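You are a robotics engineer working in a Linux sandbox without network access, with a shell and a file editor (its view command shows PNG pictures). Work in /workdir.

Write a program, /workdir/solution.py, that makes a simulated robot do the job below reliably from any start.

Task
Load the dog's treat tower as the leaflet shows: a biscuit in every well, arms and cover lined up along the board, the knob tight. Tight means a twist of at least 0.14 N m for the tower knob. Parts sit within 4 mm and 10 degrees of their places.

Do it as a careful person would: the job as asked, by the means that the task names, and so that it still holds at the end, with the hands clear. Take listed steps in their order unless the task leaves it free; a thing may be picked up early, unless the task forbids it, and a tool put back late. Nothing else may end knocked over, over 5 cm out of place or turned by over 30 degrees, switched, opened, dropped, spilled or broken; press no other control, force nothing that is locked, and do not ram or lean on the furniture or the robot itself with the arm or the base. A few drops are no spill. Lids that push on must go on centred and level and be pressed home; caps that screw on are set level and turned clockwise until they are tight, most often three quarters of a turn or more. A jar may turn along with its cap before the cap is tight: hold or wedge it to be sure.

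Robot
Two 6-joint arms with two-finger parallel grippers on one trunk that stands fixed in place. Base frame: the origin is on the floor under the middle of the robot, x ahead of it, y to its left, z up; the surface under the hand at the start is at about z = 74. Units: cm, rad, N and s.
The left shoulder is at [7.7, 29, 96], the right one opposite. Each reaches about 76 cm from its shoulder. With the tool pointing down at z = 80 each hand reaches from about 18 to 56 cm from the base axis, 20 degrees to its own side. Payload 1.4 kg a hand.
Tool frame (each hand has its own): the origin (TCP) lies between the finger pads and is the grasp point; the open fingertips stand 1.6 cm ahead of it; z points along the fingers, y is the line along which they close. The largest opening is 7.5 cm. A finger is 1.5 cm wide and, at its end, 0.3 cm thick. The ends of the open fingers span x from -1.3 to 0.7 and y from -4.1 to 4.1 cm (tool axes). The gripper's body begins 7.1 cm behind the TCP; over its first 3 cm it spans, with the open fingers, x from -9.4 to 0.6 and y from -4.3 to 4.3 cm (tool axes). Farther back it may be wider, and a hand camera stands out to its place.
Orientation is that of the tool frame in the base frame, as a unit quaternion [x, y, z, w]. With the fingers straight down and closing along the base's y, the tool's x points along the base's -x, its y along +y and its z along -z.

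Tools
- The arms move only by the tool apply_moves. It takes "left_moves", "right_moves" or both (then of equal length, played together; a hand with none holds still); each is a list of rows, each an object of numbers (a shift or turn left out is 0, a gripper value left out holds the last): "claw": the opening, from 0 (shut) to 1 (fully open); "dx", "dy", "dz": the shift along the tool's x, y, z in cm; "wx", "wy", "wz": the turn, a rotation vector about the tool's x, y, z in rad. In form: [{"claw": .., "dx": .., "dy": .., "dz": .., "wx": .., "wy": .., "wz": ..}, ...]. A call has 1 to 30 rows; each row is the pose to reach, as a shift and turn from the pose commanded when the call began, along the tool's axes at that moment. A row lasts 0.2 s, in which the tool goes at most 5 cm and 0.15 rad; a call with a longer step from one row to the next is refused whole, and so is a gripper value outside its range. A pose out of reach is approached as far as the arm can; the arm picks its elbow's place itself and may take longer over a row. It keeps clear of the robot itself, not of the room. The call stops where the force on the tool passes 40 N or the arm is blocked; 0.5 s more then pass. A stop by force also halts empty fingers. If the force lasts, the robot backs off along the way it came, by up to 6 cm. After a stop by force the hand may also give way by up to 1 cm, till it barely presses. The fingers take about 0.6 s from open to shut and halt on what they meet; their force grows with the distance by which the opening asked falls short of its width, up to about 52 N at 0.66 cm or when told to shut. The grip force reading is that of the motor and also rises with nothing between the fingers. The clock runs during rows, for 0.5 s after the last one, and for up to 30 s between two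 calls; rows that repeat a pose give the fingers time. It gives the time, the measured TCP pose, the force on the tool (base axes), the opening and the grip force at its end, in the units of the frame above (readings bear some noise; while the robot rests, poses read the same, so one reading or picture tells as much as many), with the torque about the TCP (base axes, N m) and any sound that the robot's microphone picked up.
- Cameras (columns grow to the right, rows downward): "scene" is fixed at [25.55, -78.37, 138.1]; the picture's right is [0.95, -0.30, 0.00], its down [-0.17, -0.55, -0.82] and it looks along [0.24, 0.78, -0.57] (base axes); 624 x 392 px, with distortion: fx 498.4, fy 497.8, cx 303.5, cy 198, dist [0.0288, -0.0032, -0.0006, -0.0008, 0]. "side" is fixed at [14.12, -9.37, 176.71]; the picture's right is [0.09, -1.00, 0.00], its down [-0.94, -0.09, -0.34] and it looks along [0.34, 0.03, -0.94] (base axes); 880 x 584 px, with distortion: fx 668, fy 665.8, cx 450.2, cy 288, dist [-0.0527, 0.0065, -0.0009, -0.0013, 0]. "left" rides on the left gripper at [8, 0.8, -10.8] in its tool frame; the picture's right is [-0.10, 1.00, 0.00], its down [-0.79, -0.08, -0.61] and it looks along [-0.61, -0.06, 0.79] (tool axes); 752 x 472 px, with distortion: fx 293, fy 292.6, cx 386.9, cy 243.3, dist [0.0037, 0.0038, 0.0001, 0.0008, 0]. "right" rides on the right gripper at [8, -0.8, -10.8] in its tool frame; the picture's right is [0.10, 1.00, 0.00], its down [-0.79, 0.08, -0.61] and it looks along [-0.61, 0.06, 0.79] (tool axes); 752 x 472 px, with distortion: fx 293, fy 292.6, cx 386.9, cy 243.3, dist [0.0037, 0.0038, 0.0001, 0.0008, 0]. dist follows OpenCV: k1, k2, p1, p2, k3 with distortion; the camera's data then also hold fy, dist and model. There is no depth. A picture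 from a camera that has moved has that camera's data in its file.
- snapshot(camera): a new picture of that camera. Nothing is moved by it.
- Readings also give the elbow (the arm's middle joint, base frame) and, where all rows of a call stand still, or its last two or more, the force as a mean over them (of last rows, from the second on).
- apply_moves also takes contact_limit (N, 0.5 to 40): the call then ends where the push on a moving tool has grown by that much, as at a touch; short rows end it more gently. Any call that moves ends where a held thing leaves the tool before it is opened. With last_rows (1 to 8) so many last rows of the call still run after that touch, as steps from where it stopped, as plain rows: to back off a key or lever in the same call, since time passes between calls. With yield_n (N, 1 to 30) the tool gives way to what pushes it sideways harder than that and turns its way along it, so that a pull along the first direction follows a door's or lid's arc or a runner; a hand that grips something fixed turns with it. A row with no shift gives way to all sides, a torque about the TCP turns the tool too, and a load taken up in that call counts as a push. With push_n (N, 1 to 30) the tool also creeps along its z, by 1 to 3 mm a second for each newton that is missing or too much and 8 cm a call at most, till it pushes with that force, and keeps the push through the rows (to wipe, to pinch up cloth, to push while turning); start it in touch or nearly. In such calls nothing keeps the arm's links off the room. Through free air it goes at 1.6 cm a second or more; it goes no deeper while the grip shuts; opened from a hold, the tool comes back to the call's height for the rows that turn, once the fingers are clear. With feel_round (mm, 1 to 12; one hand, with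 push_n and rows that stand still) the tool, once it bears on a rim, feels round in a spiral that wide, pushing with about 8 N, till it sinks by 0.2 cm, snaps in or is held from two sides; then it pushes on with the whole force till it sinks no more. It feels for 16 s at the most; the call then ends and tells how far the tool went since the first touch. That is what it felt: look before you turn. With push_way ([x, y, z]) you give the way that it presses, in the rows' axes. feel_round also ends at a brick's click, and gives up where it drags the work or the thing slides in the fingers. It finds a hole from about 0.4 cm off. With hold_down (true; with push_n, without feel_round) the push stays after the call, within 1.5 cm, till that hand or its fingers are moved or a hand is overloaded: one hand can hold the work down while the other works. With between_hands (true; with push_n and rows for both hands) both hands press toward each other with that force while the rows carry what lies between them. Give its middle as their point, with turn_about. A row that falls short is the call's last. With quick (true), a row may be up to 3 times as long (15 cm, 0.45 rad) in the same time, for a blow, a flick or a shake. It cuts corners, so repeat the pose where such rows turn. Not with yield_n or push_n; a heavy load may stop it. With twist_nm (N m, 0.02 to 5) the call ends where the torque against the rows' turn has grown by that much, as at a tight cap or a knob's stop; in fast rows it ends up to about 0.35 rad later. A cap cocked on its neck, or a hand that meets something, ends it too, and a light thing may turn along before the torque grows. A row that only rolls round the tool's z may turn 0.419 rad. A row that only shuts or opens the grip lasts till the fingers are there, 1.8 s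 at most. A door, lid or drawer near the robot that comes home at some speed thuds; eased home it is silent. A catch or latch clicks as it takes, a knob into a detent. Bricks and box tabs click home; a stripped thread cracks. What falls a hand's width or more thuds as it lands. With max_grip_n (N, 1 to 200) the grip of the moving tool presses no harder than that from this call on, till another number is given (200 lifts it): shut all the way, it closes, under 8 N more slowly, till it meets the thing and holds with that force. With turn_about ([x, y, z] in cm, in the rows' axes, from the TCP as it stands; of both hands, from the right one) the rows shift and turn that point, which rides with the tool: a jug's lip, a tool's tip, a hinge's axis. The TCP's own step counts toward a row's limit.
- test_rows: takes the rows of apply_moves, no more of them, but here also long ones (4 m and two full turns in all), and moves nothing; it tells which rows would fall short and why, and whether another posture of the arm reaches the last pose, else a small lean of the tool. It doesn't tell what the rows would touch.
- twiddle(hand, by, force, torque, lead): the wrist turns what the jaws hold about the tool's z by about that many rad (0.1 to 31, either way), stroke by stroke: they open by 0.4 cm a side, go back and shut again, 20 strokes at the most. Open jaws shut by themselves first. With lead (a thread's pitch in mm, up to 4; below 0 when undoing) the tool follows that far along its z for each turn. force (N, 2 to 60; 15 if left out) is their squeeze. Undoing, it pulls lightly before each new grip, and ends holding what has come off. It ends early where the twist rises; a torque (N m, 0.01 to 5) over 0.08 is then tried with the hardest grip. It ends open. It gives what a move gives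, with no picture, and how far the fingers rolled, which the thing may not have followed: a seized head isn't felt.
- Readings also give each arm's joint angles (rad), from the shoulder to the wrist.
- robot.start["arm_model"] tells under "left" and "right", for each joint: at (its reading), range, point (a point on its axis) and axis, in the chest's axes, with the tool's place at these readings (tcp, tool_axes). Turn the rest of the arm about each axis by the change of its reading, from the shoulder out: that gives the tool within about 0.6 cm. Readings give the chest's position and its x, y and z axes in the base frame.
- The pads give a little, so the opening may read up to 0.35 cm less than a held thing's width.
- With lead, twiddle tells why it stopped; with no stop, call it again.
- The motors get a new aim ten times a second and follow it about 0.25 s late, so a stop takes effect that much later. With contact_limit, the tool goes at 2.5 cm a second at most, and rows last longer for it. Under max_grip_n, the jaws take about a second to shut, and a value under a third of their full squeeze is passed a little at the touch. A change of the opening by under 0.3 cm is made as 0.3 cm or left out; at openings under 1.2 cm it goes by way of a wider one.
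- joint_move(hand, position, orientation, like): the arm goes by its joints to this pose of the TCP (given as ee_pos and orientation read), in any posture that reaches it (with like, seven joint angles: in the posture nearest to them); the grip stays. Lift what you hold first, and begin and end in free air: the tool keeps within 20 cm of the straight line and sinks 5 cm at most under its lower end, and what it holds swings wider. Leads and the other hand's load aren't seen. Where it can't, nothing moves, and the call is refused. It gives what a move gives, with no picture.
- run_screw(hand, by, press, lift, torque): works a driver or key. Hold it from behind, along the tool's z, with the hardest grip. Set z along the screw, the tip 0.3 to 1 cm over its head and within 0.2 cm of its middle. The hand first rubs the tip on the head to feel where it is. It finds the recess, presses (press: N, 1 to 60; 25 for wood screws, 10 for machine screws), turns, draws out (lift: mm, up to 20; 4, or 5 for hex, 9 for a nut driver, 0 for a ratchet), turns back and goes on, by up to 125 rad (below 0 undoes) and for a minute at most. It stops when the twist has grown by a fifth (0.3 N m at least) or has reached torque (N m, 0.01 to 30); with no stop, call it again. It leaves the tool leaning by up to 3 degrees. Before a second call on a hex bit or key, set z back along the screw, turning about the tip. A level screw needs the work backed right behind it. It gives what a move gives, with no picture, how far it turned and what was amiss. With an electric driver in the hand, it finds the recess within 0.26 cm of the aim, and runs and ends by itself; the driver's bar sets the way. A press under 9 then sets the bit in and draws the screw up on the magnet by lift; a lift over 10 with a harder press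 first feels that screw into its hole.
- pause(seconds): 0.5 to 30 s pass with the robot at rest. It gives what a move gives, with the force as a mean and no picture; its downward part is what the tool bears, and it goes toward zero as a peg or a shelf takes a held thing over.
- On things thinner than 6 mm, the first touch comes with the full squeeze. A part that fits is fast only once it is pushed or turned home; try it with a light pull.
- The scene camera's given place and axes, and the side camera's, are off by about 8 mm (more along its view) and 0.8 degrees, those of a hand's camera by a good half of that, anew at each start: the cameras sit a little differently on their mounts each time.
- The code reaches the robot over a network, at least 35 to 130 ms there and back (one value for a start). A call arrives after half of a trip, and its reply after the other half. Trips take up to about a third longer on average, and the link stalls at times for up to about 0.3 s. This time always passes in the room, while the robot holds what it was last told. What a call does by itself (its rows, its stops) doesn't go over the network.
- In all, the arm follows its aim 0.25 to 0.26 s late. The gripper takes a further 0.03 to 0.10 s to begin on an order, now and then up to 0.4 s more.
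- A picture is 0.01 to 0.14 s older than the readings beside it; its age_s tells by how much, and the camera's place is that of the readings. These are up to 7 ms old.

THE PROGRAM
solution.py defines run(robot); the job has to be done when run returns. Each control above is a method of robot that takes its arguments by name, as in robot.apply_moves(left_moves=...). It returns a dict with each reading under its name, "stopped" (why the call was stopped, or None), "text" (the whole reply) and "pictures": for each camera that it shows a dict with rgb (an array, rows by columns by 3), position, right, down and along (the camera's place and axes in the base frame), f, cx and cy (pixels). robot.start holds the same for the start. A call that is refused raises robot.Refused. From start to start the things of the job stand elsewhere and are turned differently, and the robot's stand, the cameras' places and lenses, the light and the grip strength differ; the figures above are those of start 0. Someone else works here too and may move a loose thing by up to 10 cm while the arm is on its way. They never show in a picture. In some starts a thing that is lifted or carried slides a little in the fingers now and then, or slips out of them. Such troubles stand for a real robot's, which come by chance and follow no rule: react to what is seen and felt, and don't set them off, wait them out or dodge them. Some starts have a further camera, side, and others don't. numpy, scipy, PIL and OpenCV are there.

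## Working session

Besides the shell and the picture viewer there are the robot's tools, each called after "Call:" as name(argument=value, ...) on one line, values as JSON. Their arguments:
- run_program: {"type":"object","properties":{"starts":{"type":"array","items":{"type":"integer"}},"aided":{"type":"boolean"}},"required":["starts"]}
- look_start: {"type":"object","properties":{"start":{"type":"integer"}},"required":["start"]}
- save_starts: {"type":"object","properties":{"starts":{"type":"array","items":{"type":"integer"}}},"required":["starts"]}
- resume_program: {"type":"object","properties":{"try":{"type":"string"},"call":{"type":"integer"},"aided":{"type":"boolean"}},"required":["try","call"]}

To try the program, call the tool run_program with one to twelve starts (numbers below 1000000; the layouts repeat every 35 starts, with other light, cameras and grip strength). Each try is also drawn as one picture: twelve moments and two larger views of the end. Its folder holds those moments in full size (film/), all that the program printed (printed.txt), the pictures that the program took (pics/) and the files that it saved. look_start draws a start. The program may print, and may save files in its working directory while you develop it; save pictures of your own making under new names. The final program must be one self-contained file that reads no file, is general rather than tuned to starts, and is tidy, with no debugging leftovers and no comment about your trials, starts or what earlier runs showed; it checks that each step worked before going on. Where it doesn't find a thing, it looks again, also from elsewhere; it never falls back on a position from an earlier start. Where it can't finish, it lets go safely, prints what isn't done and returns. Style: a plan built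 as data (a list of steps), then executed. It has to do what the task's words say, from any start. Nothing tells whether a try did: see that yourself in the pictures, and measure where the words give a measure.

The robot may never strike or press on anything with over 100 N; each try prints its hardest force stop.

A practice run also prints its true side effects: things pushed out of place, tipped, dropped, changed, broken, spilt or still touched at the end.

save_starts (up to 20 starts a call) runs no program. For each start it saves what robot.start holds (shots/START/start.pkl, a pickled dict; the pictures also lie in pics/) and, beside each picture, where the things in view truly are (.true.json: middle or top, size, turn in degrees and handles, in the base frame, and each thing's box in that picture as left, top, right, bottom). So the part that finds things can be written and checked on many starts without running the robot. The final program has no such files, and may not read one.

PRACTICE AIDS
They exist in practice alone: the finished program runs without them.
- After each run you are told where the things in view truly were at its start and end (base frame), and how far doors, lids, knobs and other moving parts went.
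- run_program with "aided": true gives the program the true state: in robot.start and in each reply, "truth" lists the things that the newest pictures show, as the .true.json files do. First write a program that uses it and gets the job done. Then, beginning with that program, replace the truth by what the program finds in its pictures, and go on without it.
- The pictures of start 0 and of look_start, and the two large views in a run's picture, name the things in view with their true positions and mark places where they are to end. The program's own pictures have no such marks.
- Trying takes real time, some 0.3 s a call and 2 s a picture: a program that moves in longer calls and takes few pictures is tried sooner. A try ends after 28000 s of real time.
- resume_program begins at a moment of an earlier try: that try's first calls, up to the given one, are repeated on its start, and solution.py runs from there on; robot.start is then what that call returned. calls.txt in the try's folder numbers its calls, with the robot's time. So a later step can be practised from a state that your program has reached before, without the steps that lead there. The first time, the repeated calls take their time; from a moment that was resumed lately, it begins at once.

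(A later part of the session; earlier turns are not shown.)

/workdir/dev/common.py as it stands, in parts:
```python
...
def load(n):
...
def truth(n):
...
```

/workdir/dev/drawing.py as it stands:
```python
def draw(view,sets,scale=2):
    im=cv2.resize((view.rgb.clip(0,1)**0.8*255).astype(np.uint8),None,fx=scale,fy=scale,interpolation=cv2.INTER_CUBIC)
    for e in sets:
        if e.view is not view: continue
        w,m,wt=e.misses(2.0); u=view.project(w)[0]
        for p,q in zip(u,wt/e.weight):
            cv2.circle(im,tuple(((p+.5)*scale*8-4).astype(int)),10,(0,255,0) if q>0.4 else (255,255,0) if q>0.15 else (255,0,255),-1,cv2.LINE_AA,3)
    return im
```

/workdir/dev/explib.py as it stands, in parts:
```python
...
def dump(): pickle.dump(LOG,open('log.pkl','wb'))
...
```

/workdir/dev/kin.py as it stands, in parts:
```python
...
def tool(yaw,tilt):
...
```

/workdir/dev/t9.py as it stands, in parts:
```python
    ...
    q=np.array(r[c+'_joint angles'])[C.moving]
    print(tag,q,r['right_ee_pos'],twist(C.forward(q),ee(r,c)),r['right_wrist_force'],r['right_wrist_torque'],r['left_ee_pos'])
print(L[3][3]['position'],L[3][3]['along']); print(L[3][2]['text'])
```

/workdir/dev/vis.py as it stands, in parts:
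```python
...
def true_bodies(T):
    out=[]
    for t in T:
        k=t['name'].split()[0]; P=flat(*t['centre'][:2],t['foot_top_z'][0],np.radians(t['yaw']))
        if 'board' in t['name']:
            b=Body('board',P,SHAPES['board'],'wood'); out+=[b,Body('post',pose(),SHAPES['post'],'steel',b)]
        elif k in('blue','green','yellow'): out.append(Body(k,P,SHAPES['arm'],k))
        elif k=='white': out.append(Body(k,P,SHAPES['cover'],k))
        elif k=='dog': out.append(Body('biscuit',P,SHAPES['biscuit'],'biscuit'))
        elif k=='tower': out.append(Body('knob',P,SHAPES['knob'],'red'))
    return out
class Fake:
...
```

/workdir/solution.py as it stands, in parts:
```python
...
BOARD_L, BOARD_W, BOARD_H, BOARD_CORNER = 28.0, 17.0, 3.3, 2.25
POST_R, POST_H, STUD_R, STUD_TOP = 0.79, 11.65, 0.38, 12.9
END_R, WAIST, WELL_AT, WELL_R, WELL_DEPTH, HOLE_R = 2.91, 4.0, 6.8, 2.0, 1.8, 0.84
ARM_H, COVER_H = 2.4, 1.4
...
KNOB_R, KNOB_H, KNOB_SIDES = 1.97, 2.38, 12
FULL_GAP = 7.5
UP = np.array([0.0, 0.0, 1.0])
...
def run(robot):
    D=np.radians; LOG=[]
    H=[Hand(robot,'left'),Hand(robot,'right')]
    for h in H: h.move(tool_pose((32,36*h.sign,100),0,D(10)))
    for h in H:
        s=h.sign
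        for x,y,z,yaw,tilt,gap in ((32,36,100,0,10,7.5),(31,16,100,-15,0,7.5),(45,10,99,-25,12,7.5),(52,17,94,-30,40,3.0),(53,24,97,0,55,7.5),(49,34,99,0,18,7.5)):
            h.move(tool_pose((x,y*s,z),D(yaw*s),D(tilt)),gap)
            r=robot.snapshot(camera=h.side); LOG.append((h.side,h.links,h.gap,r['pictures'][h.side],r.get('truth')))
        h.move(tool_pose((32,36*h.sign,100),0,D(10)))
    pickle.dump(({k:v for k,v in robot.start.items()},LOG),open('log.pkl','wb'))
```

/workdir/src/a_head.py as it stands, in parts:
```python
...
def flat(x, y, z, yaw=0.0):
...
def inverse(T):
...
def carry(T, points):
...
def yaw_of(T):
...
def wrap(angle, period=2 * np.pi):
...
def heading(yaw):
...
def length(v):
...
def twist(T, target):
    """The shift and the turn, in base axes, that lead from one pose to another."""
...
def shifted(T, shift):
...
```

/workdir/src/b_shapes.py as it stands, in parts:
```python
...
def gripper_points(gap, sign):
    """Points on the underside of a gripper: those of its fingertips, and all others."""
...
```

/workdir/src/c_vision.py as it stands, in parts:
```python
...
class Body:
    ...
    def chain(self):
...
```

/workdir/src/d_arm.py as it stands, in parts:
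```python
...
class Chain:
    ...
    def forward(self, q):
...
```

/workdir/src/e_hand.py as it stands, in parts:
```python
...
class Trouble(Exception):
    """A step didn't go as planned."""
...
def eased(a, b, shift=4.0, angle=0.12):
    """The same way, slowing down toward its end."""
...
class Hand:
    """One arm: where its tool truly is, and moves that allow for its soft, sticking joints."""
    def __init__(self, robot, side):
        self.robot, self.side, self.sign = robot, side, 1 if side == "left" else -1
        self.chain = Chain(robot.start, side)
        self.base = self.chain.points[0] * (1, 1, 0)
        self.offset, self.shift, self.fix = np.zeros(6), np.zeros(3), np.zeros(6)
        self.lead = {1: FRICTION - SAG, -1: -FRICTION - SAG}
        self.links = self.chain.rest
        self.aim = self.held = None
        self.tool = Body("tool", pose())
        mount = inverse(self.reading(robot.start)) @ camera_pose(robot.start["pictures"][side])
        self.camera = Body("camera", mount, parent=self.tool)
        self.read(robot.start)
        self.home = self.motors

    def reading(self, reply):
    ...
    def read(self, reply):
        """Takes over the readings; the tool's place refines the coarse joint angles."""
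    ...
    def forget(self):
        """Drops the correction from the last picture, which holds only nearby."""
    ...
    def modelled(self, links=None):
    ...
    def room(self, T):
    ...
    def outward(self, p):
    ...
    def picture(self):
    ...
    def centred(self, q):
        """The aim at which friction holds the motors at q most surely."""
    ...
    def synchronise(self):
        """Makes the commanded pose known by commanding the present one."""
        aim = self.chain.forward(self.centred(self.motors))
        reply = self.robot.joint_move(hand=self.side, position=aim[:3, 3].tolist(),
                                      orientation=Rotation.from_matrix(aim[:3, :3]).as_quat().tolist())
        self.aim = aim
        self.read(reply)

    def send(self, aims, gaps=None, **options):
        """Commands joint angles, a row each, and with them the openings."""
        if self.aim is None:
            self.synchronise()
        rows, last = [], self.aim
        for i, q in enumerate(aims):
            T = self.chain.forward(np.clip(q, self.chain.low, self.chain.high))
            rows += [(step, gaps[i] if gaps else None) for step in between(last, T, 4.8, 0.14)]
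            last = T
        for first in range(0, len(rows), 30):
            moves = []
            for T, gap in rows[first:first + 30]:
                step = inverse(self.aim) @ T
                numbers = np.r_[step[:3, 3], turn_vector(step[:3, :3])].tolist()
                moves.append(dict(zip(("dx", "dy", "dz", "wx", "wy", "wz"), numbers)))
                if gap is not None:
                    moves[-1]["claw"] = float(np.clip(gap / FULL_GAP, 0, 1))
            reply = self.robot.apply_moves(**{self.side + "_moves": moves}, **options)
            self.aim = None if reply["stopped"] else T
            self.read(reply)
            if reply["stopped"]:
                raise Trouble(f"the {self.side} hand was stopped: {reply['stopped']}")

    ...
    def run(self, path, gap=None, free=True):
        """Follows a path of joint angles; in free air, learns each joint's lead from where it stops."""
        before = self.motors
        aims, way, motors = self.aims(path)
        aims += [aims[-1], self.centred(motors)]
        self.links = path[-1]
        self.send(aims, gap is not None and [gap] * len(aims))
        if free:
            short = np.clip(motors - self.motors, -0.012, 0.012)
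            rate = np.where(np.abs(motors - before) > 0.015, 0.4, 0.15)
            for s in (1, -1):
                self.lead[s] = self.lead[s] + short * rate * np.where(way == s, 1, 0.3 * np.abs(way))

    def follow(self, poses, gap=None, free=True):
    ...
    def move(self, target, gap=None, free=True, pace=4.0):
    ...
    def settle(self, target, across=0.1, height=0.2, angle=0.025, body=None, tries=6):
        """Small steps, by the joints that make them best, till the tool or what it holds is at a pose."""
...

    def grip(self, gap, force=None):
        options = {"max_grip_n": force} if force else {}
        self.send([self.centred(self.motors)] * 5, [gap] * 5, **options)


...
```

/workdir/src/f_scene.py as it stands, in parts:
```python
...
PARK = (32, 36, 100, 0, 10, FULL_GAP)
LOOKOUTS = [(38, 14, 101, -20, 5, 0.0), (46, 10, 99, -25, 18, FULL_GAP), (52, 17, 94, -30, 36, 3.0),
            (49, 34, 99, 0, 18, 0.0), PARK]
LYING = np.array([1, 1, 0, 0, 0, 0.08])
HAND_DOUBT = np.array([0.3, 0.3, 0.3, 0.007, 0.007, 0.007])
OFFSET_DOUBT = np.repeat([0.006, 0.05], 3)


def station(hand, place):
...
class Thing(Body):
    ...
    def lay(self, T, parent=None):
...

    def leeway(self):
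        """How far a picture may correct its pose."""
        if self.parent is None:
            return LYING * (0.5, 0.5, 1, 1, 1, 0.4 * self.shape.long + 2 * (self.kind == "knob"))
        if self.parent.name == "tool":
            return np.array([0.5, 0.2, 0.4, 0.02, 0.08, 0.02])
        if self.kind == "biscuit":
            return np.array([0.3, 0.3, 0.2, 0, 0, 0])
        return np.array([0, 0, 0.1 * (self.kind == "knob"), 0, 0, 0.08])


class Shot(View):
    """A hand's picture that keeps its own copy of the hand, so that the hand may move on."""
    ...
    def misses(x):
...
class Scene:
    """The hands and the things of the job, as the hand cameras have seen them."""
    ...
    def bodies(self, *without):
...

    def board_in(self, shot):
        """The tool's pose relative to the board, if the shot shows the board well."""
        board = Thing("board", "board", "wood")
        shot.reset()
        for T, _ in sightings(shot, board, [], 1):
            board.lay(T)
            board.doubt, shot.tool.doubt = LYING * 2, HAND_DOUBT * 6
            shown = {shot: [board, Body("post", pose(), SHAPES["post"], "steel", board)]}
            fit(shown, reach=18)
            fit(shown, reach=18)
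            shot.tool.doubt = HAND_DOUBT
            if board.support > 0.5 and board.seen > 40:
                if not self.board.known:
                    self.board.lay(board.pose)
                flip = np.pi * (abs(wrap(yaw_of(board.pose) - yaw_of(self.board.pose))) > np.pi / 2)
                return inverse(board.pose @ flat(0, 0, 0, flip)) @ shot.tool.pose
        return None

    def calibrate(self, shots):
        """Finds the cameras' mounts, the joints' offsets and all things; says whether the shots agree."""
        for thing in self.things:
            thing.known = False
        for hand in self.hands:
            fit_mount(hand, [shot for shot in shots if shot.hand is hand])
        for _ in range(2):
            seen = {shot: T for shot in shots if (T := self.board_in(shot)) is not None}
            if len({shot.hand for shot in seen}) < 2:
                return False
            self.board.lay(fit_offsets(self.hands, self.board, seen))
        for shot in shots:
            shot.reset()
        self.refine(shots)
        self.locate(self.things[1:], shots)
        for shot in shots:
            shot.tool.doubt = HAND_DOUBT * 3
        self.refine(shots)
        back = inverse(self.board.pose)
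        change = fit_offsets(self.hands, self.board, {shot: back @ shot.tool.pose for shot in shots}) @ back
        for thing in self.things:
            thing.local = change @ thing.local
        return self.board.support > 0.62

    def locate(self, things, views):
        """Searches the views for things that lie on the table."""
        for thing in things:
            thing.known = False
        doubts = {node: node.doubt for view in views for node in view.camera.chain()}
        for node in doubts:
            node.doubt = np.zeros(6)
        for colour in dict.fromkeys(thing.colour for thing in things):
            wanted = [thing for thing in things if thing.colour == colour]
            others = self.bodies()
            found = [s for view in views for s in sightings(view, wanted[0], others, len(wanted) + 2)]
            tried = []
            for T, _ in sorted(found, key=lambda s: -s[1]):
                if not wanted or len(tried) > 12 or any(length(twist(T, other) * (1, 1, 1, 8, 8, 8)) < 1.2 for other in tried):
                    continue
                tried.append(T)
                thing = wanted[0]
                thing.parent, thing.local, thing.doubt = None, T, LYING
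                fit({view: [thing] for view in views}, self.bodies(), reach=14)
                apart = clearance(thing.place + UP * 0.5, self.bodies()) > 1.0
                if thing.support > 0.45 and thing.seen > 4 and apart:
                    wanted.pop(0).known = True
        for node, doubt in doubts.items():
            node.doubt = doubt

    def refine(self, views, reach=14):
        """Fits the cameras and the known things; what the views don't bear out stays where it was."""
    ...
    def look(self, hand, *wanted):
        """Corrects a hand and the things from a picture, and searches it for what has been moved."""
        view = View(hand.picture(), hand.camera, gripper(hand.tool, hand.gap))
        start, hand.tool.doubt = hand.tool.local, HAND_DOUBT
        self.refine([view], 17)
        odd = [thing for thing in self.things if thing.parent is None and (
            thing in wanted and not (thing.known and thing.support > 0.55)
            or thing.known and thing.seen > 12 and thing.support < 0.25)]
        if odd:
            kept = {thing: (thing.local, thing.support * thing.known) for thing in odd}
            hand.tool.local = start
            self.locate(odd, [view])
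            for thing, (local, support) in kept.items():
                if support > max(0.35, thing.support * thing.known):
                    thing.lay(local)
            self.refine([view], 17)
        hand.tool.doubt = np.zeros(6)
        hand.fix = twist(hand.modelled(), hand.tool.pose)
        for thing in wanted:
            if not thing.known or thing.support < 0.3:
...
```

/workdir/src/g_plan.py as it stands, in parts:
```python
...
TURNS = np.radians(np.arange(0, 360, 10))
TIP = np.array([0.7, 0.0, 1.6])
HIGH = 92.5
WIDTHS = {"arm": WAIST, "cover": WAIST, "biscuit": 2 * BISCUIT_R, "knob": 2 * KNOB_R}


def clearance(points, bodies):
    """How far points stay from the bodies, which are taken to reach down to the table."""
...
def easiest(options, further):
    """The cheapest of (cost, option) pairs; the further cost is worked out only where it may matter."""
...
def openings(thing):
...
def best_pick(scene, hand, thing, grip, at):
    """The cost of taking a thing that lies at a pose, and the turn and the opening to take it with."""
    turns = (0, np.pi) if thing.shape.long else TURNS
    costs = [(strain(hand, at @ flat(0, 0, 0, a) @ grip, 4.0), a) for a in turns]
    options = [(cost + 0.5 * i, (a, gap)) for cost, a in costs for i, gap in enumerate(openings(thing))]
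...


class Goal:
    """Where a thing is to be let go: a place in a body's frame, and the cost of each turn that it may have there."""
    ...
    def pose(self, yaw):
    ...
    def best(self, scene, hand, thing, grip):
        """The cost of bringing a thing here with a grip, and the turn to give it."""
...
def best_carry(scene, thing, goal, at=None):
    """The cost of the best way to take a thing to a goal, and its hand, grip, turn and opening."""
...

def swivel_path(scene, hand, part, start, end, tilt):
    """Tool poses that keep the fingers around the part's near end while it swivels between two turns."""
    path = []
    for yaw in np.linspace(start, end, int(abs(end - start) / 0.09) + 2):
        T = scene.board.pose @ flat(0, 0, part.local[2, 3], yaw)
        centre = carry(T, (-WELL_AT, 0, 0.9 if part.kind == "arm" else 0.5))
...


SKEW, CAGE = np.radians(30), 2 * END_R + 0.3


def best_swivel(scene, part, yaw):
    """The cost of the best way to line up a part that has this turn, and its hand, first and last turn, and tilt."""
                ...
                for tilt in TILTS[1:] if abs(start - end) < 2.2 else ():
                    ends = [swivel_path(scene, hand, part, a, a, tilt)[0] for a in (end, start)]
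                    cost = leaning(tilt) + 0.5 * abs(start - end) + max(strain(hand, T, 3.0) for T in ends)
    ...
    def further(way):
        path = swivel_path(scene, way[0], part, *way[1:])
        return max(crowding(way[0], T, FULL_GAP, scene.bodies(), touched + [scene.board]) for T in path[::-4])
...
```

```bash
cd /workdir; python3 - <<'EOF'
p='src/f_scene.py'; s=open(p).read()
s=s.replace('''    def leeway(self):''','''    def face(self, yaw):
        """Renames its axes, so that x points as nearly to a heading as its symmetry allows."""
        off = yaw - yaw_of(self.pose)
        self.local = self.local @ flat(0, 0, 0, off - wrap(off, 2 * np.pi / SYMMETRY[self.kind]))

    def leeway(self):''')
s=s.replace('''OFFSET_DOUBT = np.repeat([0.006, 0.05], 3)
''','''OFFSET_DOUBT = np.repeat([0.006, 0.05], 3)
SYMMETRY = {"board": 2, "arm": 2, "cover": 2, "biscuit": 24, "knob": KNOB_SIDES}
''')
s=s.replace('''        return self.board.support > 0.62
''','''        return all(e.misses(2.0)[2].sum() > 0.45 * e.weight.sum()
                   for e in self.edges if e.body is self.board and e.weight.sum() > 30)
''')
s=s.replace('''                thing = wanted[0]
                thing.parent, thing.local, thing.doubt = None, T, LYING
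''','''                thing, yaw = wanted[0], yaw_of(wanted[0].pose)
                thing.parent, thing.local, thing.doubt = None, T, LYING
                thing.face(yaw)
''')
s=s.replace('''        if odd:
            kept = {thing: (thing.local, thing.support * thing.known) for thing in odd}
            hand.tool.local = start
            self.locate(odd, [view])
            for thing, (local, support) in kept.items():
                if support > max(0.35, thing.support * thing.known):
                    thing.lay(local)
            self.refine([view], 17)
''','''        if odd:
            hand.tool.local = start
            for thing in odd:
                local, support = thing.local, thing.support * thing.known
                self.locate([thing], [view])
                if support > max(0.35, thing.support * thing.known):
                    thing.lay(local)
            self.refine([view], 17)
''')
s=s.replace('''    def board_in(self''','''    def stack(self):
        """The arms and the cover that are on the post."""
        return [part for part in self.parts.values() if part.parent is self.board and part.shape.long]

    def board_in(self''')
open(p,'w').write(s)

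p='src/g_plan.py'; s=open(p).read()
s=s.replace('''    turns = (0, np.pi) if thing.shape.long else TURNS
''','''    turns = np.arange(SYMMETRY[thing.kind]) * 2 * np.pi / SYMMETRY[thing.kind]
''')
s=s.replace("def swivel_path(scene, hand, part, start, end, tilt):","def swivel_path(scene, hand, part, z, start, end, tilt):")
s=s.replace("flat(0, 0, part.local[2, 3], yaw)","flat(0, 0, z, yaw)")
s=s.replace("def best_swivel(scene, part, yaw):","def best_swivel(scene, part, z, yaw):")
s=s.replace("swivel_path(scene, hand, part, a, a, tilt)","swivel_path(scene, hand, part, z, a, a, tilt)")
s=s.replace("swivel_path(scene, way[0], part, *way[1:])","swivel_path(scene, way[0], part, z, *way[1:])")
s=s.replace('''SKEW, CAGE = np.radians(30), 2 * END_R + 0.3


''','')
s=s.replace('''HIGH = 92.5
''','''HIGH = 92.5
SKEW, CAGE = np.radians(30), 2 * END_R + 0.3
''')
open(p,'w').write(s)

p='src/e_hand.py'; s=open(p).read()
s=s.replace('''        self.aim = self.held = None
''','''        self.held = None
''')
s=s.replace('''        self.home = self.motors
''','''        self.home, self.aim, self.adrift = self.motors, self.chain.forward(self.motors), True
''')
s=s.replace('''        """Makes the commanded pose known by commanding the present one."""''','''        """In free air, makes the commanded pose known again by commanding the present one."""''')
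s=s.replace('''        self.aim = aim
        self.read(reply)''','''        self.aim, self.adrift = aim, False
        self.read(reply)''')
s=s.replace('''        if self.aim is None:
            self.synchronise()
''','')
s=s.replace('''            self.aim = None if reply["stopped"] else T
            self.read(reply)
            if reply["stopped"]:
''','''            self.aim = T
            self.read(reply)
            if reply["stopped"]:
                self.aim, self.adrift = self.chain.forward(self.motors), True
''')
s=s.replace('''        self.links = path[-1]
        self.send(aims''','''        self.links = path[-1]
        self.send(aims''')
s=s.replace('''        if free:
            short''','''        if free and not self.adrift:
            short''')
s=s.replace('''    def grip(self, gap, force=None):
        options = {"max_grip_n": force} if force else {}
        self.send([self.centred(self.motors)] * 5, [gap] * 5, **options)
''','''    def grip(self, gap, force=200):
        """Opens or shuts the fingers where they are."""
        self.send([self.centred(self.motors)] * 3, [gap] * 3, max_grip_n=force)
        for _ in range(4):
            before = self.gap
            if abs(before - gap) > 0.15:
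                self.send([self.centred(self.motors)] * 2, [gap] * 2)
            if abs(before - self.gap) < 0.05:
                break
''')
open(p,'w').write(s)
EOF
cat > src/h_skills.py <<'EOF'
# ---------------------------------------------------------------- getting about
SQUEEZE = {"arm": 25, "cover": 25, "biscuit": 6, "knob": 12}


def within_reach(hand, T):
    """The pose, moved toward the shoulder or away from it as far as the arm needs."""
    inward = -heading(hand.outward(T[:3, 3]))
    nearby = (shifted(T, inward * d) for d in sorted(np.arange(-8, 9, 0.5), key=abs))
    return next((near for near in nearby if hand.room(near) > 0.02), T)


def above(hand, T, height):
    return within_reach(hand, shifted(T, UP * max(0.0, height)))


def rise(hand, height):
    hand.move(above(hand, hand.tool.pose, height), free=False)


def fly(hand, target, gap=None):
    """Up to the height for carrying, across, and down to a pose."""
    hand.forget()
    if hand.adrift:
        rise(hand, HIGH - hand.tool.place[2])
        hand.synchronise()
    start = hand.tool.pose
    corners = [start, above(hand, start, HIGH - start[2, 3]), above(hand, target, HIGH - target[2, 3]), target]
    legs = [eased(a, b) for a, b in zip(corners, corners[1:]) if length(twist(a, b)) > 0.05]
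    hand.follow([T for leg in legs for T in leg] or [target], gap)


def park(hand):
    if length(hand.tool.place - station(hand, PARK)[:3, 3]) > 3:
        fly(hand, station(hand, PARK))


def travel(scene, hand, target, gap=None):
    """Flies a hand to a pose, once the other has made room."""
    for other in scene.hands:
        if other is not hand:
            park(other)
    fly(hand, target, gap)


def has_moved(body, was):
    return length(twist(body.pose, was) * (1, 1, 1, 0, 0, 10 * body.shape.long)) > 1.5


def tour(scene, hand):
    for place in LOOKOUTS:
        travel(scene, hand, station(hand, place), place[5])
        yield Shot(hand, hand.picture())


def survey(scene):
    """Looks the table over with both hands."""
    if not scene.calibrate([shot for hand in scene.hands for shot in tour(scene, hand)]):
        raise Trouble("the pictures of the board don't agree")


def find_missing(scene):
    """Looks from place after place till all things are found."""
    for hand in scene.hands:
        shots = tour(scene, hand)
        while missing := [thing for thing in scene.things if not thing.known]:
            shot = next(shots, None)
            if shot is None:
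                break
            scene.refine([shot])
            scene.locate(missing, [shot])


# ---------------------------------------------------------------- handling
def take(scene, thing, hand, grip, yaw, gap):
    """Picks a thing up from where it lies."""
    yaw += yaw_of(thing.pose)
    thing.face(yaw)
    was = thing.pose
    travel(scene, hand, above(hand, thing.pose @ grip, 5.0), gap)
    scene.look(hand, thing)
    if has_moved(thing, was):
        raise Trouble(f"the {thing.name} has been moved")
    hand.move(above(hand, thing.pose @ grip, 2.0))
    scene.look(hand, thing)
    hand.move(thing.pose @ grip, pace=2.0)
    hand.settle(thing.pose @ grip, across=0.15, height=0.15)
    hand.grip(0.0, SQUEEZE[thing.kind])
    if abs(hand.gap - WIDTHS[thing.kind] + 0.15) > 0.45:
        hand.grip(gap)
        raise Trouble(f"the fingers missed the {thing.name}")
    centre = carry(inverse(hand.tool.pose), thing.place) * (1, 0, 1)
    thing.lay(flat(*carry(hand.tool.pose, centre), yaw_of(hand.tool.pose) + np.pi), hand.tool)
    hand.held = thing
    rise(hand, 4.0)


def fetch(scene, thing, goal):
    """Gets a thing into a hand that can bring it to a goal."""
    if thing.parent is None:
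        _, way = best_carry(scene, thing, goal)
        if way is None:
            raise Trouble(f"no hand can bring the {thing.name} to its place")
        take(scene, thing, *way)
    return next(hand for hand in scene.hands if hand.held is thing)


def hand_for(hand, T):
    """The tool's pose that puts the held thing at a pose."""
    return T @ inverse(hand.held.local)


def line_up_over(scene, hand, target, across=0.12):
    """Corrects and looks in turn, till the held thing is seen at the pose that target() gives."""
    for _ in range(4):
        if length(twist(hand.held.pose, target())[:3]) > 0.6:
            hand.move(hand_for(hand, target()), pace=2.0)
        hand.settle(target(), across=0.8 * across, angle=0.012, body=hand.held)
        scene.look(hand, scene.board, hand.held)
        miss = twist(hand.held.pose, target())
        if length(miss[:2]) < 1.5 * across and length(miss[3:5]) < 0.02 and abs(miss[2]) < 0.4:
            return


def bring(scene, hand, goal):
    """Brings the held thing exactly above its goal; returns the turn that it has there."""
    _, yaw = goal.best(scene, hand, hand.held, inverse(hand.held.local))
    if yaw is None:
        raise Trouble(f"the {hand.side} hand doesn't reach the place of the {hand.held.name}")
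    was = scene.board.pose
    travel(scene, hand, above(hand, hand_for(hand, goal.pose(yaw)), goal.lift + 2.5))
    scene.look(hand, scene.board, hand.held)
    if has_moved(scene.board, was):
        raise Trouble("the board has been moved")
    line_up_over(scene, hand, lambda: shifted(goal.pose(yaw), UP * goal.lift))
    return yaw


def lower(hand, T):
    """Lowers the held thing to a pose; returns how far above it the thing stays."""
    hand.move(hand_for(hand, T), free=False, pace=1.2)
    return hand.held.place[2] - T[2, 3]


def let_go(hand, T, parent):
    thing, hand.held = hand.held, None
    thing.lay(T, parent)
    hand.grip(openings(thing)[1])


# ---------------------------------------------------------------- the steps
def thread(scene, name):
    """Slides an arm or the cover down the post."""
    part = scene.parts[name]
    seat = BOARD_H + sum(other.shape.height for other in scene.stack())
    swivels = [best_swivel(scene, part, seat, yaw)[0] for yaw in TURNS[:len(TURNS) // 2]]
    goal = Goal(scene.board, (0, 0, seat), STUD_TOP + 1.0 - seat, dict(zip(TURNS, swivels * 2)))
    hand = fetch(scene, part, goal)
    yaw = bring(scene, hand, goal)
    if seat < POST_H - 1.5 and lower(hand, scene.board.pose @ flat(0, 0, POST_H - 1.5, yaw)) > 0.9:
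        raise Trouble(f"the {name} doesn't go over the post")
    if lower(hand, shifted(goal.pose(yaw), -0.2 * UP)) > 0.9:
        raise Trouble(f"the {name} sticks on the post")
    let_go(hand, goal.pose(yaw), scene.board)
    rise(hand, goal.lift)
    scene.look(hand, scene.board, part)


def askew(part):
    return abs(wrap(yaw_of(part.local), np.pi))


def swivel(scene, name):
    """Turns a part on the post till it lies along the board."""
    part = scene.parts[name]
    z = part.local[2, 3]
    for _ in range(4):
        if askew(part) < np.radians(1.2):
            return
        _, way = best_swivel(scene, part, z, yaw_of(part.local))
        if way is None:
            raise Trouble(f"no hand can swivel the {name}")
        hand, start, end, tilt = way
        was = scene.board.pose
        first = above(hand, swivel_path(scene, hand, part, z, start, end, tilt)[0], 3.5)
        if length(twist(hand.tool.pose, first)) > 1.5:
            travel(scene, hand, first, FULL_GAP)
            scene.look(hand, scene.board, part)
        if has_moved(scene.board, was):
            raise Trouble("the board has been moved")
        path = swivel_path(scene, hand, part, z, start + wrap(yaw_of(part.local) - start, np.pi), end, tilt)
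        hand.move(path[0], pace=2.0)
        hand.settle(path[0], across=0.3)
        hand.grip(CAGE)
        hand.follow(path + [path[-1]], free=False)
        part.local = flat(0, 0, z, yaw_of(part.local) + wrap(end - start))
        scene.look(hand, scene.board)
        last = swivel_path(scene, hand, part, z, end, end, tilt)[0]
        hand.settle(last, across=0.08, height=0.3, angle=0.04)
        hand.grip(0.0, 4)
        hand.grip(FULL_GAP)
        part.local = flat(0, 0, z, yaw_of(part.local) - wrap(yaw_of(part.local), np.pi))
        rise(hand, 3.5)
        scene.look(hand, scene.board, part)
    if askew(part) > np.radians(2.5):
        raise Trouble(f"the {name} isn't lined up")


def fill(scene, name, end):
    """Lays a biscuit into one well of an arm."""
    arm = scene.parts[name]
    goal = Goal(arm, (end * WELL_AT, 0, ARM_H - 0.3), 1.8, dict.fromkeys(TURNS, 0.0))
    held = [hand.held for hand in scene.hands if hand.held]
    loose = [biscuit for biscuit in scene.biscuits if biscuit.known and biscuit.parent is None]
    if not held + loose:
        raise Trouble("no biscuit is to be seen")
    biscuit = held[0] if held else easiest([(0, b) for b in loose], lambda b: best_carry(scene, b, goal)[0])[1] or loose[0]
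    hand = fetch(scene, biscuit, goal)
    yaw = bring(scene, hand, goal)
    line_up_over(scene, hand, lambda: goal.pose(yaw), 0.1)
    let_go(hand, shifted(goal.pose(yaw), UP * (0.3 - WELL_DEPTH)), arm)
    rise(hand, 5.0)
    scene.look(hand, scene.board)
EOF
cat > src/z_main.py <<'EOF'
# ---------------------------------------------------------------- the plan
PLAN = [
    (survey,),
    (thread, "blue arm"), (swivel, "blue arm"), (fill, "blue arm", 1), (fill, "blue arm", -1),
    (thread, "yellow arm"), (swivel, "yellow arm"), (fill, "yellow arm", 1), (fill, "yellow arm", -1),
    (thread, "green arm"), (swivel, "green arm"), (fill, "green arm", 1), (fill, "green arm", -1),
    (thread, "cover"), (swivel, "cover"),
]


def attempt(scene, step, *details):
    for _ in range(3):
        try:
            if step is not survey:
                find_missing(scene)
            step(scene, *details)
            return True
        except Trouble as trouble:
            print(f"{step.__name__} {' '.join(map(str, details))}: {trouble}")
    return False


def run(robot):
    scene = Scene(robot)
    for i, step in enumerate(PLAN):
        if not attempt(scene, *step):
            print("Not done:", ", ".join(" ".join(map(str, (s[0].__name__, *s[1:]))) for s in PLAN[i:]))
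            break
    for hand in scene.hands:
        park(hand)
EOF
cat > dev/kinsim.py <<'EOF'
# kinematic dry run: exact robot, no vision
from vis import *
import sys
exec(compile(open('/workdir/src/z_main.py').read(),'z_main','exec'))
NOTE=[]
def send(self,aims,gaps=None,**o):
    if gaps:
        g=gaps[-1]
        if g<0.1 and o.get('max_grip_n'):
            t=min(S.things[1:],key=lambda t:length(t.place-self.tool.place)); g=WIDTHS[t.kind]-0.1
        if g>0.1 or o or len(aims)>3: self.gap=g
def run_(self,path,gap=None,free=True):
    if gap is not None: self.gap=gap
    for q in path:
        self.links=self.motors=q; self.tool.local=self.modelled()
        r=self.chain.room(q); ST['room']=min(ST['room'],r); ST['rows']+=1
        f,rest=(carry(self.tool.pose,p) for p in gripper_points(round(self.gap,1),self.sign))
        c=clearance(rest,S.bodies(self.held)); ST['clear']=min(ST['clear'],c)
        ST['post']=min(ST['post'],clearance(f,[S.post]))
Hand.send=send; Hand.run=run_; Hand.synchronise=lambda s:setattr(s,'adrift',False); Hand.settle=lambda s,*a,**k:True
Scene.look=lambda s,*a:None
_take=take
def take(scene,thing,hand,grip,yaw,gap):
    NOTE.append('%s%s%d'%(thing.name[:2],hand.side[0].upper(),round(np.degrees(np.arccos(-grip[2,2]))))); _take(scene,thing,hand,grip,yaw,gap)
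_sw=swivel
def swivel_(scene,name):
    p=scene.parts[name]; c,w=best_swivel(scene,p,p.local[2,3],yaw_of(p.local))
    if w: NOTE.append('(%s%d/%d)'%(w[0].side[0].upper(),round(np.degrees(w[3])),round(np.degrees(w[2]-w[1]))))
    _sw(scene,name)
swivel_.__name__='swivel'
def setup(n,dx=0,dy=0):
    global S,ST
    S=Scene(Fake(load(n))); ST=dict(room=9,clear=9,post=9,rows=0); NOTE.clear()
    B=[b for b in true_bodies(truth(n)) if b.name!='post']
    for t in S.things:
        b=next((b for b in B if b.colour==t.colour),None)
        if b: B.remove(b); t.lay(b.pose)
    S.board.local=shifted(S.board.local,np.array([dx,dy,0]))
if __name__=='__main__':
  find_missing=lambda s:None
  for n in map(int,sys.argv[1:]):
    setup(n); t0=time.time()
    for st in PLAN[1:]:
        try: (swivel_ if st[0] is _sw else st[0])(S,*st[1:])
        except Trouble as e: NOTE.append('!! '+str(e)); break
    print(n,' '.join(NOTE),'|',' '.join('%s %.2f'%kv for kv in ST.items()),'t%.0f'%(time.time()-t0),flush=True)
EOF
cd dev; python3 kinsim.py 0 1
```

```text
0 (L35/-80) (L35/-50) (L40/-100) (L40/-50) | room 0.07 clear 1.71 post 1.44 rows 1192.00 t11
1 (R35/40) (L25/-20) (L25/-100) (L25/-30) | room 0.05 clear 1.29 post 1.16 rows 1127.00 t8
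```

```bash
cd /workdir/dev; ls ../src; sed -i 's/^_sw=swivel/import vis; vis.take=take\n_sw=swivel/; s/^  find_missing=lambda s:None/  vis.find_missing=lambda s:None/' kinsim.py
cat > wrap.py <<'EOF'


# ================= development logging
import pickle as _pk, time as _tm, os as _os
np.set_printoptions(precision=2, suppress=True, linewidth=170)
_F = open('log.txt', 'w'); _ST = dict(n=0, calls=0, t=0, truth=None, pic=None); _os.makedirs('looks', exist_ok=True)
def say(*a): print('%4d %5.0f' % (_ST['calls'], _ST['t']), *a, file=_F, flush=True)
class _Robot:
    def __init__(s, r): s.r, s.start, s.Refused = r, r.start, r.Refused
    def __getattr__(s, name):
        def call(**k):
            _ST['calls'] += 1
            o = getattr(s.r, name)(**k); _ST['t'] = o.get('time', _ST['t']); _ST['last'] = o
            if name == 'snapshot': _ST['truth'] = o.get('truth'); _ST['pic'] = o['pictures'][k['camera']]
            if o.get('stopped'): say('STOP', o['stopped'])
            for key in o:
                if 'sound' in key or 'heard' in key: say('SOUND', key, o[key])
            return o
        return call
_KEY = {'board': 'treat', 'blue arm': 'blue', 'yellow arm': 'yellow', 'green arm': 'green', 'cover': 'white', 'knob': 'tower', 'biscuit': 'dog'}
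def _true(t):
    c = [x for x in _ST['truth'] or [] if x['name'].startswith(_KEY[t.name])]
    return min(c, key=lambda x: length(np.array(x['centre'][:2]) - t.place[:2])) if c else None
def _tp(x): return flat(*x['centre'][:2], x['foot_top_z'][0], np.radians(x['yaw']))
def _state(S):
    return dict(things=[(t.known, t.local, None if t.parent is None else S.things.index(t.parent) if t.parent in S.things else [h.tool for h in S.hands].index(t.parent) - 2) for t in S.things],
                hands=[{k: getattr(h, k) for k in ('offset', 'shift', 'fix', 'links', 'motors', 'gap', 'home', 'aim', 'lead', 'adrift')} | dict(mount=h.camera.local) for h in S.hands])
_look = Scene.look
def look(S, hand, *wanted):
    st = _state(S); before = hand.tool.pose; t0 = _tm.process_time()
    try: _look(S, hand, *wanted)
    finally:
        _ST['n'] += 1; p = dict(_ST['pic']); p['rgb'] = cv2.imencode('.jpg', p['rgb'], [1, 97])[1]
        _pk.dump((st, hand.side, [S.things.index(w) for w in wanted], p, _ST['truth']), open('looks/%03d.pkl' % _ST['n'], 'wb'))
        out = []; b = _true(S.board)
        for w in wanted:
            x = _true(w); s = '%s %.2f/%d' % (w.name[:5], w.support, w.seen)
            if x and b and w.parent is not None:
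                B = _tp(b); B = B @ flat(0, 0, 0, np.pi * (abs(wrap(yaw_of(B) - yaw_of(S.board.pose))) > 1.5))
                e = inverse(S.board.pose) @ w.pose; c = carry(inverse(B), x['centre']); ec = carry(e, (0, 0, w.shape.height / 2))
                s += ' est%s true%s yaw %.1f/%.0f tilt %.1f/%s' % (ec, c, np.degrees(wrap(yaw_of(e), np.pi)), np.degrees(wrap(np.radians(x['yaw']) - yaw_of(B), np.pi)), np.degrees(np.arccos(min(1, e[2, 2]))), x['tilt'])
            out.append(s)
        say(' look', _ST['n'], hand.side[0], 'd%s' % (twist(before, hand.tool.pose) * [1, 1, 1, 57, 57, 57]).round(1), *out, '%.1fs' % (_tm.process_time() - t0))
Scene.look = look
_attempt = attempt
def attempt(scene, step, *d):
    say('STEP', step.__name__, *d); _ST['S'] = scene
    r = _attempt(scene, step, *d)
    if step is survey: say(' offsets', *[np.degrees(h.offset).round(1) for h in scene.hands], 'known', sum(t.known for t in scene.things))
    _pk.dump((_state(scene), _ST['calls']), open('state_%04d.pkl' % _ST['calls'], 'wb'))
    return r
_take = take
def take(scene, thing, hand, grip, *a):
    say(' take', thing.name, hand.side, 'tilt %.0f' % np.degrees(np.arccos(-grip[2, 2])), thing.place)
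    try: _take(scene, thing, hand, grip, *a)
    finally: say('  gap', hand.gap, _ST['last'].get(hand.side + '_grip_force'))
_lower = lower
def lower(hand, T):
    r = _lower(hand, T); say(' lower', (twist(hand.held.pose, T) * [1, 1, 1, 57, 57, 57]), _ST['last'][hand.side + '_wrist_force']); return r
_init = Trouble.__init__
def _tinit(s, *a): say('TROUBLE', *a); _init(s, *a)
Trouble.__init__ = _tinit
_run = run
def run(robot):
    _run(_Robot(robot)); say('END cpu %.0f' % _tm.process_time())
EOF
cat > ../build.sh <<'EOF'
#!/bin/bash
# build.sh [extra dev files]: joins the sources into solution.py
cd /workdir; python3 - "$@" <<'PY'
import glob,sys
parts=[open(f).read().strip('\n') for f in sorted(glob.glob('src/[a-z]_*.py'))+sys.argv[1:]]
open('solution.py','w').write('\n\n\n'.join(parts)+'\n')
PY
python3 -m py_compile solution.py && wc -l solution.py
EOF
chmod +x ../build.sh; echo 'PLAN=PLAN[:7]' > x.py; ../build.sh dev/wrap.py dev/x.py
(python3 kinsim.py $(seq 0 17) > o1.txt 2>&1 & python3 kinsim.py $(seq 18 34) > o2.txt 2>&1; wait); cat o1.txt o2.txt | sed 's/rows.*//'
```

```text
a_head.py
b_shapes.py
c_vision.py
d_arm.py
e_hand.py
f_scene.py
g_plan.py
h_skills.py
z_main.py
1473 solution.py
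0 blR45 (L35/-80) biR35 biL35 yeL40 (L35/-50) biR40 biL35 grR40 (L40/-100) biR40 biL35 coL40 (L40/-50) | room 0.07 clear 1.71 post 1.44 
1 blR40 (R35/40) biL25 biR35 yeL35 (L25/-20) biR35 biL25 grR40 (L25/-100) biR35 biL25 coL30 (L25/-30) | room 0.05 clear 1.29 post 1.16 
2 blR40 (R30/20) biR35 biR25 yeL50 (L50/-50) biR25 biR30 grR30 (R30/40) biR35 biR25 coL50 (L55/-50) | room 0.02 clear 1.28 post 1.16 
3 blR40 (R25/10) biL35 biR25 yeR40 (R25/10) biL35 biR25 grR35 (R30/30) biL35 !! no hand can bring the biscuit to its place | room 0.04 clear 1.29 post 1.15 
4 blR40 (R25/10) biL25 biR25 yeL35 (L30/-30) biR25 biL25 grR30 (R30/30) biL25 biR25 coL35 (L30/-30) | room 0.08 clear 1.29 post 1.15 
5 blR40 (R25/10) biL30 biR25 yeL35 (L30/-40) biR25 biR30 grR30 (R25/30) biR30 biL50 coL40 (L35/-30) | room 0.03 clear 1.29 post 1.15 
6 blR50 (L35/-120) biL40 biL30 yeL35 (L35/-50) biL40 biL30 !! no hand can bring the green arm to its place | room 0.03 clear 1.69 post 1.16 
7 blL45 (L40/-40) biR40 biL35 yeL50 (L40/-30) biR40 biL35 grR45 (L40/-100) biR45 biR50 coL45 (L40/-40) | room 0.04 clear 1.71 post 1.32 
8 blR40 (R40/60) biL40 biR35 yeL45 (R40/110) biL40 biR35 grR40 (R45/60) biL45 biR40 coL45 (R45/110) | room 0.05 clear 1.29 post 1.44 
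9 blR40 (R25/0) biL25 biR25 yeL35 (L25/-20) biR25 biL25 grR25 (R25/0) biR30 biR30 coL35 (R25/-20) | room 0.05 clear 1.28 post 1.15 
10 blR40 (R35/40) biL30 biR35 yeL35 (L35/-50) biR35 biL30 grR40 (R40/40) biL35 biR35 coL35 (L40/-50) | room 0.02 clear 1.29 post 1.48 
11 blR40 (R40/50) biL35 biR35 yeL40 (R40/100) biL35 biR35 grR40 (R40/50) biL35 biR35 coL40 (L45/-50) | room 0.09 clear 1.29 post 1.52 
12 blR45 (R45/40) biL45 biR35 yeL50 (R45/110) biL45 biR35 grR40 (R45/60) biL45 biR40 coL50 (R45/110) | room 0.06 clear 1.71 post 1.31 
13 blR40 (R30/30) biL25 biR25 yeL35 (L25/-30) biR25 biL25 grR35 (R35/40) biL25 biL45 coL35 (L30/-30) | room 0.04 clear 1.29 post 1.15 
14 blR40 (R25/10) biL35 biR25 yeR35 (R25/20) biL35 biR25 grR30 (R25/40) biR35 biR25 coL40 (R30/110) | room 0.10 clear 1.28 post 1.16 
15 blR40 (R35/40) biL30 biR30 yeL35 (R35/100) biL30 biR35 grR40 (R35/40) biL35 biR35 coL40 (R40/80) | room 0.06 clear 1.29 post 1.16 
16 blR40 (R35/40) biR40 biR30 yeL50 (L50/-50) biR30 biR40 grR35 (R40/50) biR40 biR30 coL50 (L50/-50) | room 0.03 clear 1.29 post 1.16 
17 blR45 (L30/-80) biR35 biL30 yeL35 (L30/-50) biR35 biL30 grR40 (L30/-100) biR35 biL35 coL35 (L35/-40) | room 0.06 clear 1.72 post 1.16 
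18 blR40 (R35/40) biL40 biR30 yeL50 (R40/100) biL40 biR35 grR40 (R40/50) biL40 biR35 coL45 (R40/110) | room 0.02 clear 1.29 post 1.17 
19 blR40 (R35/30) biL25 biR30 yeL35 (L25/-30) biR30 biL25 grR35 (L30/-80) biR30 biL25 !! no hand can bring the cover to its place | room 0.03 clear 1.29 post 1.15 
20 blR40 (R30/30) biL35 biR25 yeL40 (L35/-40) biR25 biL35 grR35 (R35/40) biL35 biR30 coL40 (L40/-40) | room 0.04 clear 1.28 post 1.16 
21 blR40 (R45/50) biL45 biR35 yeL50 (L45/-50) biR35 biR45 grR35 (R50/70) biR45 biR35 coL50 (L50/-50) | room 0.03 clear 1.29 post 1.31 
22 blR40 (R35/40) biL25 biR30 yeL35 (L30/-30) biR35 biL25 grR40 (R35/40) biL45 biR35 coL30 (L30/-40) | room 0.06 clear 1.29 post 1.15 
23 blR40 (R50/60) biR45 biR35 !! no hand can bring the yellow arm to its place | room 0.02 clear 1.29 post 1.52 
24 blR45 (L35/-120) biR40 biL30 yeL40 (L35/-40) biR40 biL30 grR45 (L40/-120) biR45 biL35 coL35 (L40/-50) | room 0.03 clear 1.71 post 1.16 
25 blR40 (R30/20) biL35 biR25 yeL45 (L40/-40) biR25 biL35 grR35 (R30/30) biL40 biR30 coL45 (R35/110) | room 0.06 clear 1.28 post 1.15 
26 blR40 (R30/20) biL35 biR25 yeL40 (R30/90) biL35 biR30 grR35 (R30/30) biL35 biR30 coL40 (R30/90) | room 0.02 clear 1.29 post 1.18 
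27 blR40 (R35/30) biR35 biR25 yeL45 (L40/-40) biR25 biR35 !! no hand can bring the green arm to its place | room 0.05 clear 1.29 post 1.45 
28 blR45 (L35/-90) biR35 biL30 yeL40 (L35/-40) biR35 biL30 grR40 (L35/-100) biR35 biL35 coL40 (L40/-40) | room 0.05 clear 1.70 post 1.17 
29 blR40 (R25/0) biL25 biR25 yeL35 (R25/-30) biR25 biR25 grR30 (R25/0) biR25 biR25 coL35 (L30/-40) | room 0.07 clear 1.28 post 1.15 
30 blR40 (L30/-70) biR30 biL30 yeL35 (L30/-30) biR30 biL30 grR35 (L30/-90) biR30 biL30 coL35 (L30/-30) | room 0.09 clear 1.28 post 1.15 
31 blR40 (R25/0) biL30 biR25 !! no hand can bring the yellow arm to its place | room 0.03 clear 1.28 post 1.52 
32 blR40 (R25/10) biR25 biR25 yeL50 (R25/120) biR25 biR25 grR30 (R25/20) biR25 biR30 coR40 (R25/10) | room 0.06 clear 1.29 post 1.16 
33 blR40 (R30/20) biL35 biR25 yeL45 (R30/110) biL40 biR25 grR35 (R30/40) biL40 biR30 coL45 (R35/110) | room 0.05 clear 1.28 post 1.15 
34 blR45 (L35/-110) biR40 biL30 yeL40 (L35/-30) biR45 biL30 grR45 (L35/-110) biR45 biL50 coL35 (L35/-50) | room 0.02 clear 1.70 post 1.45 
```

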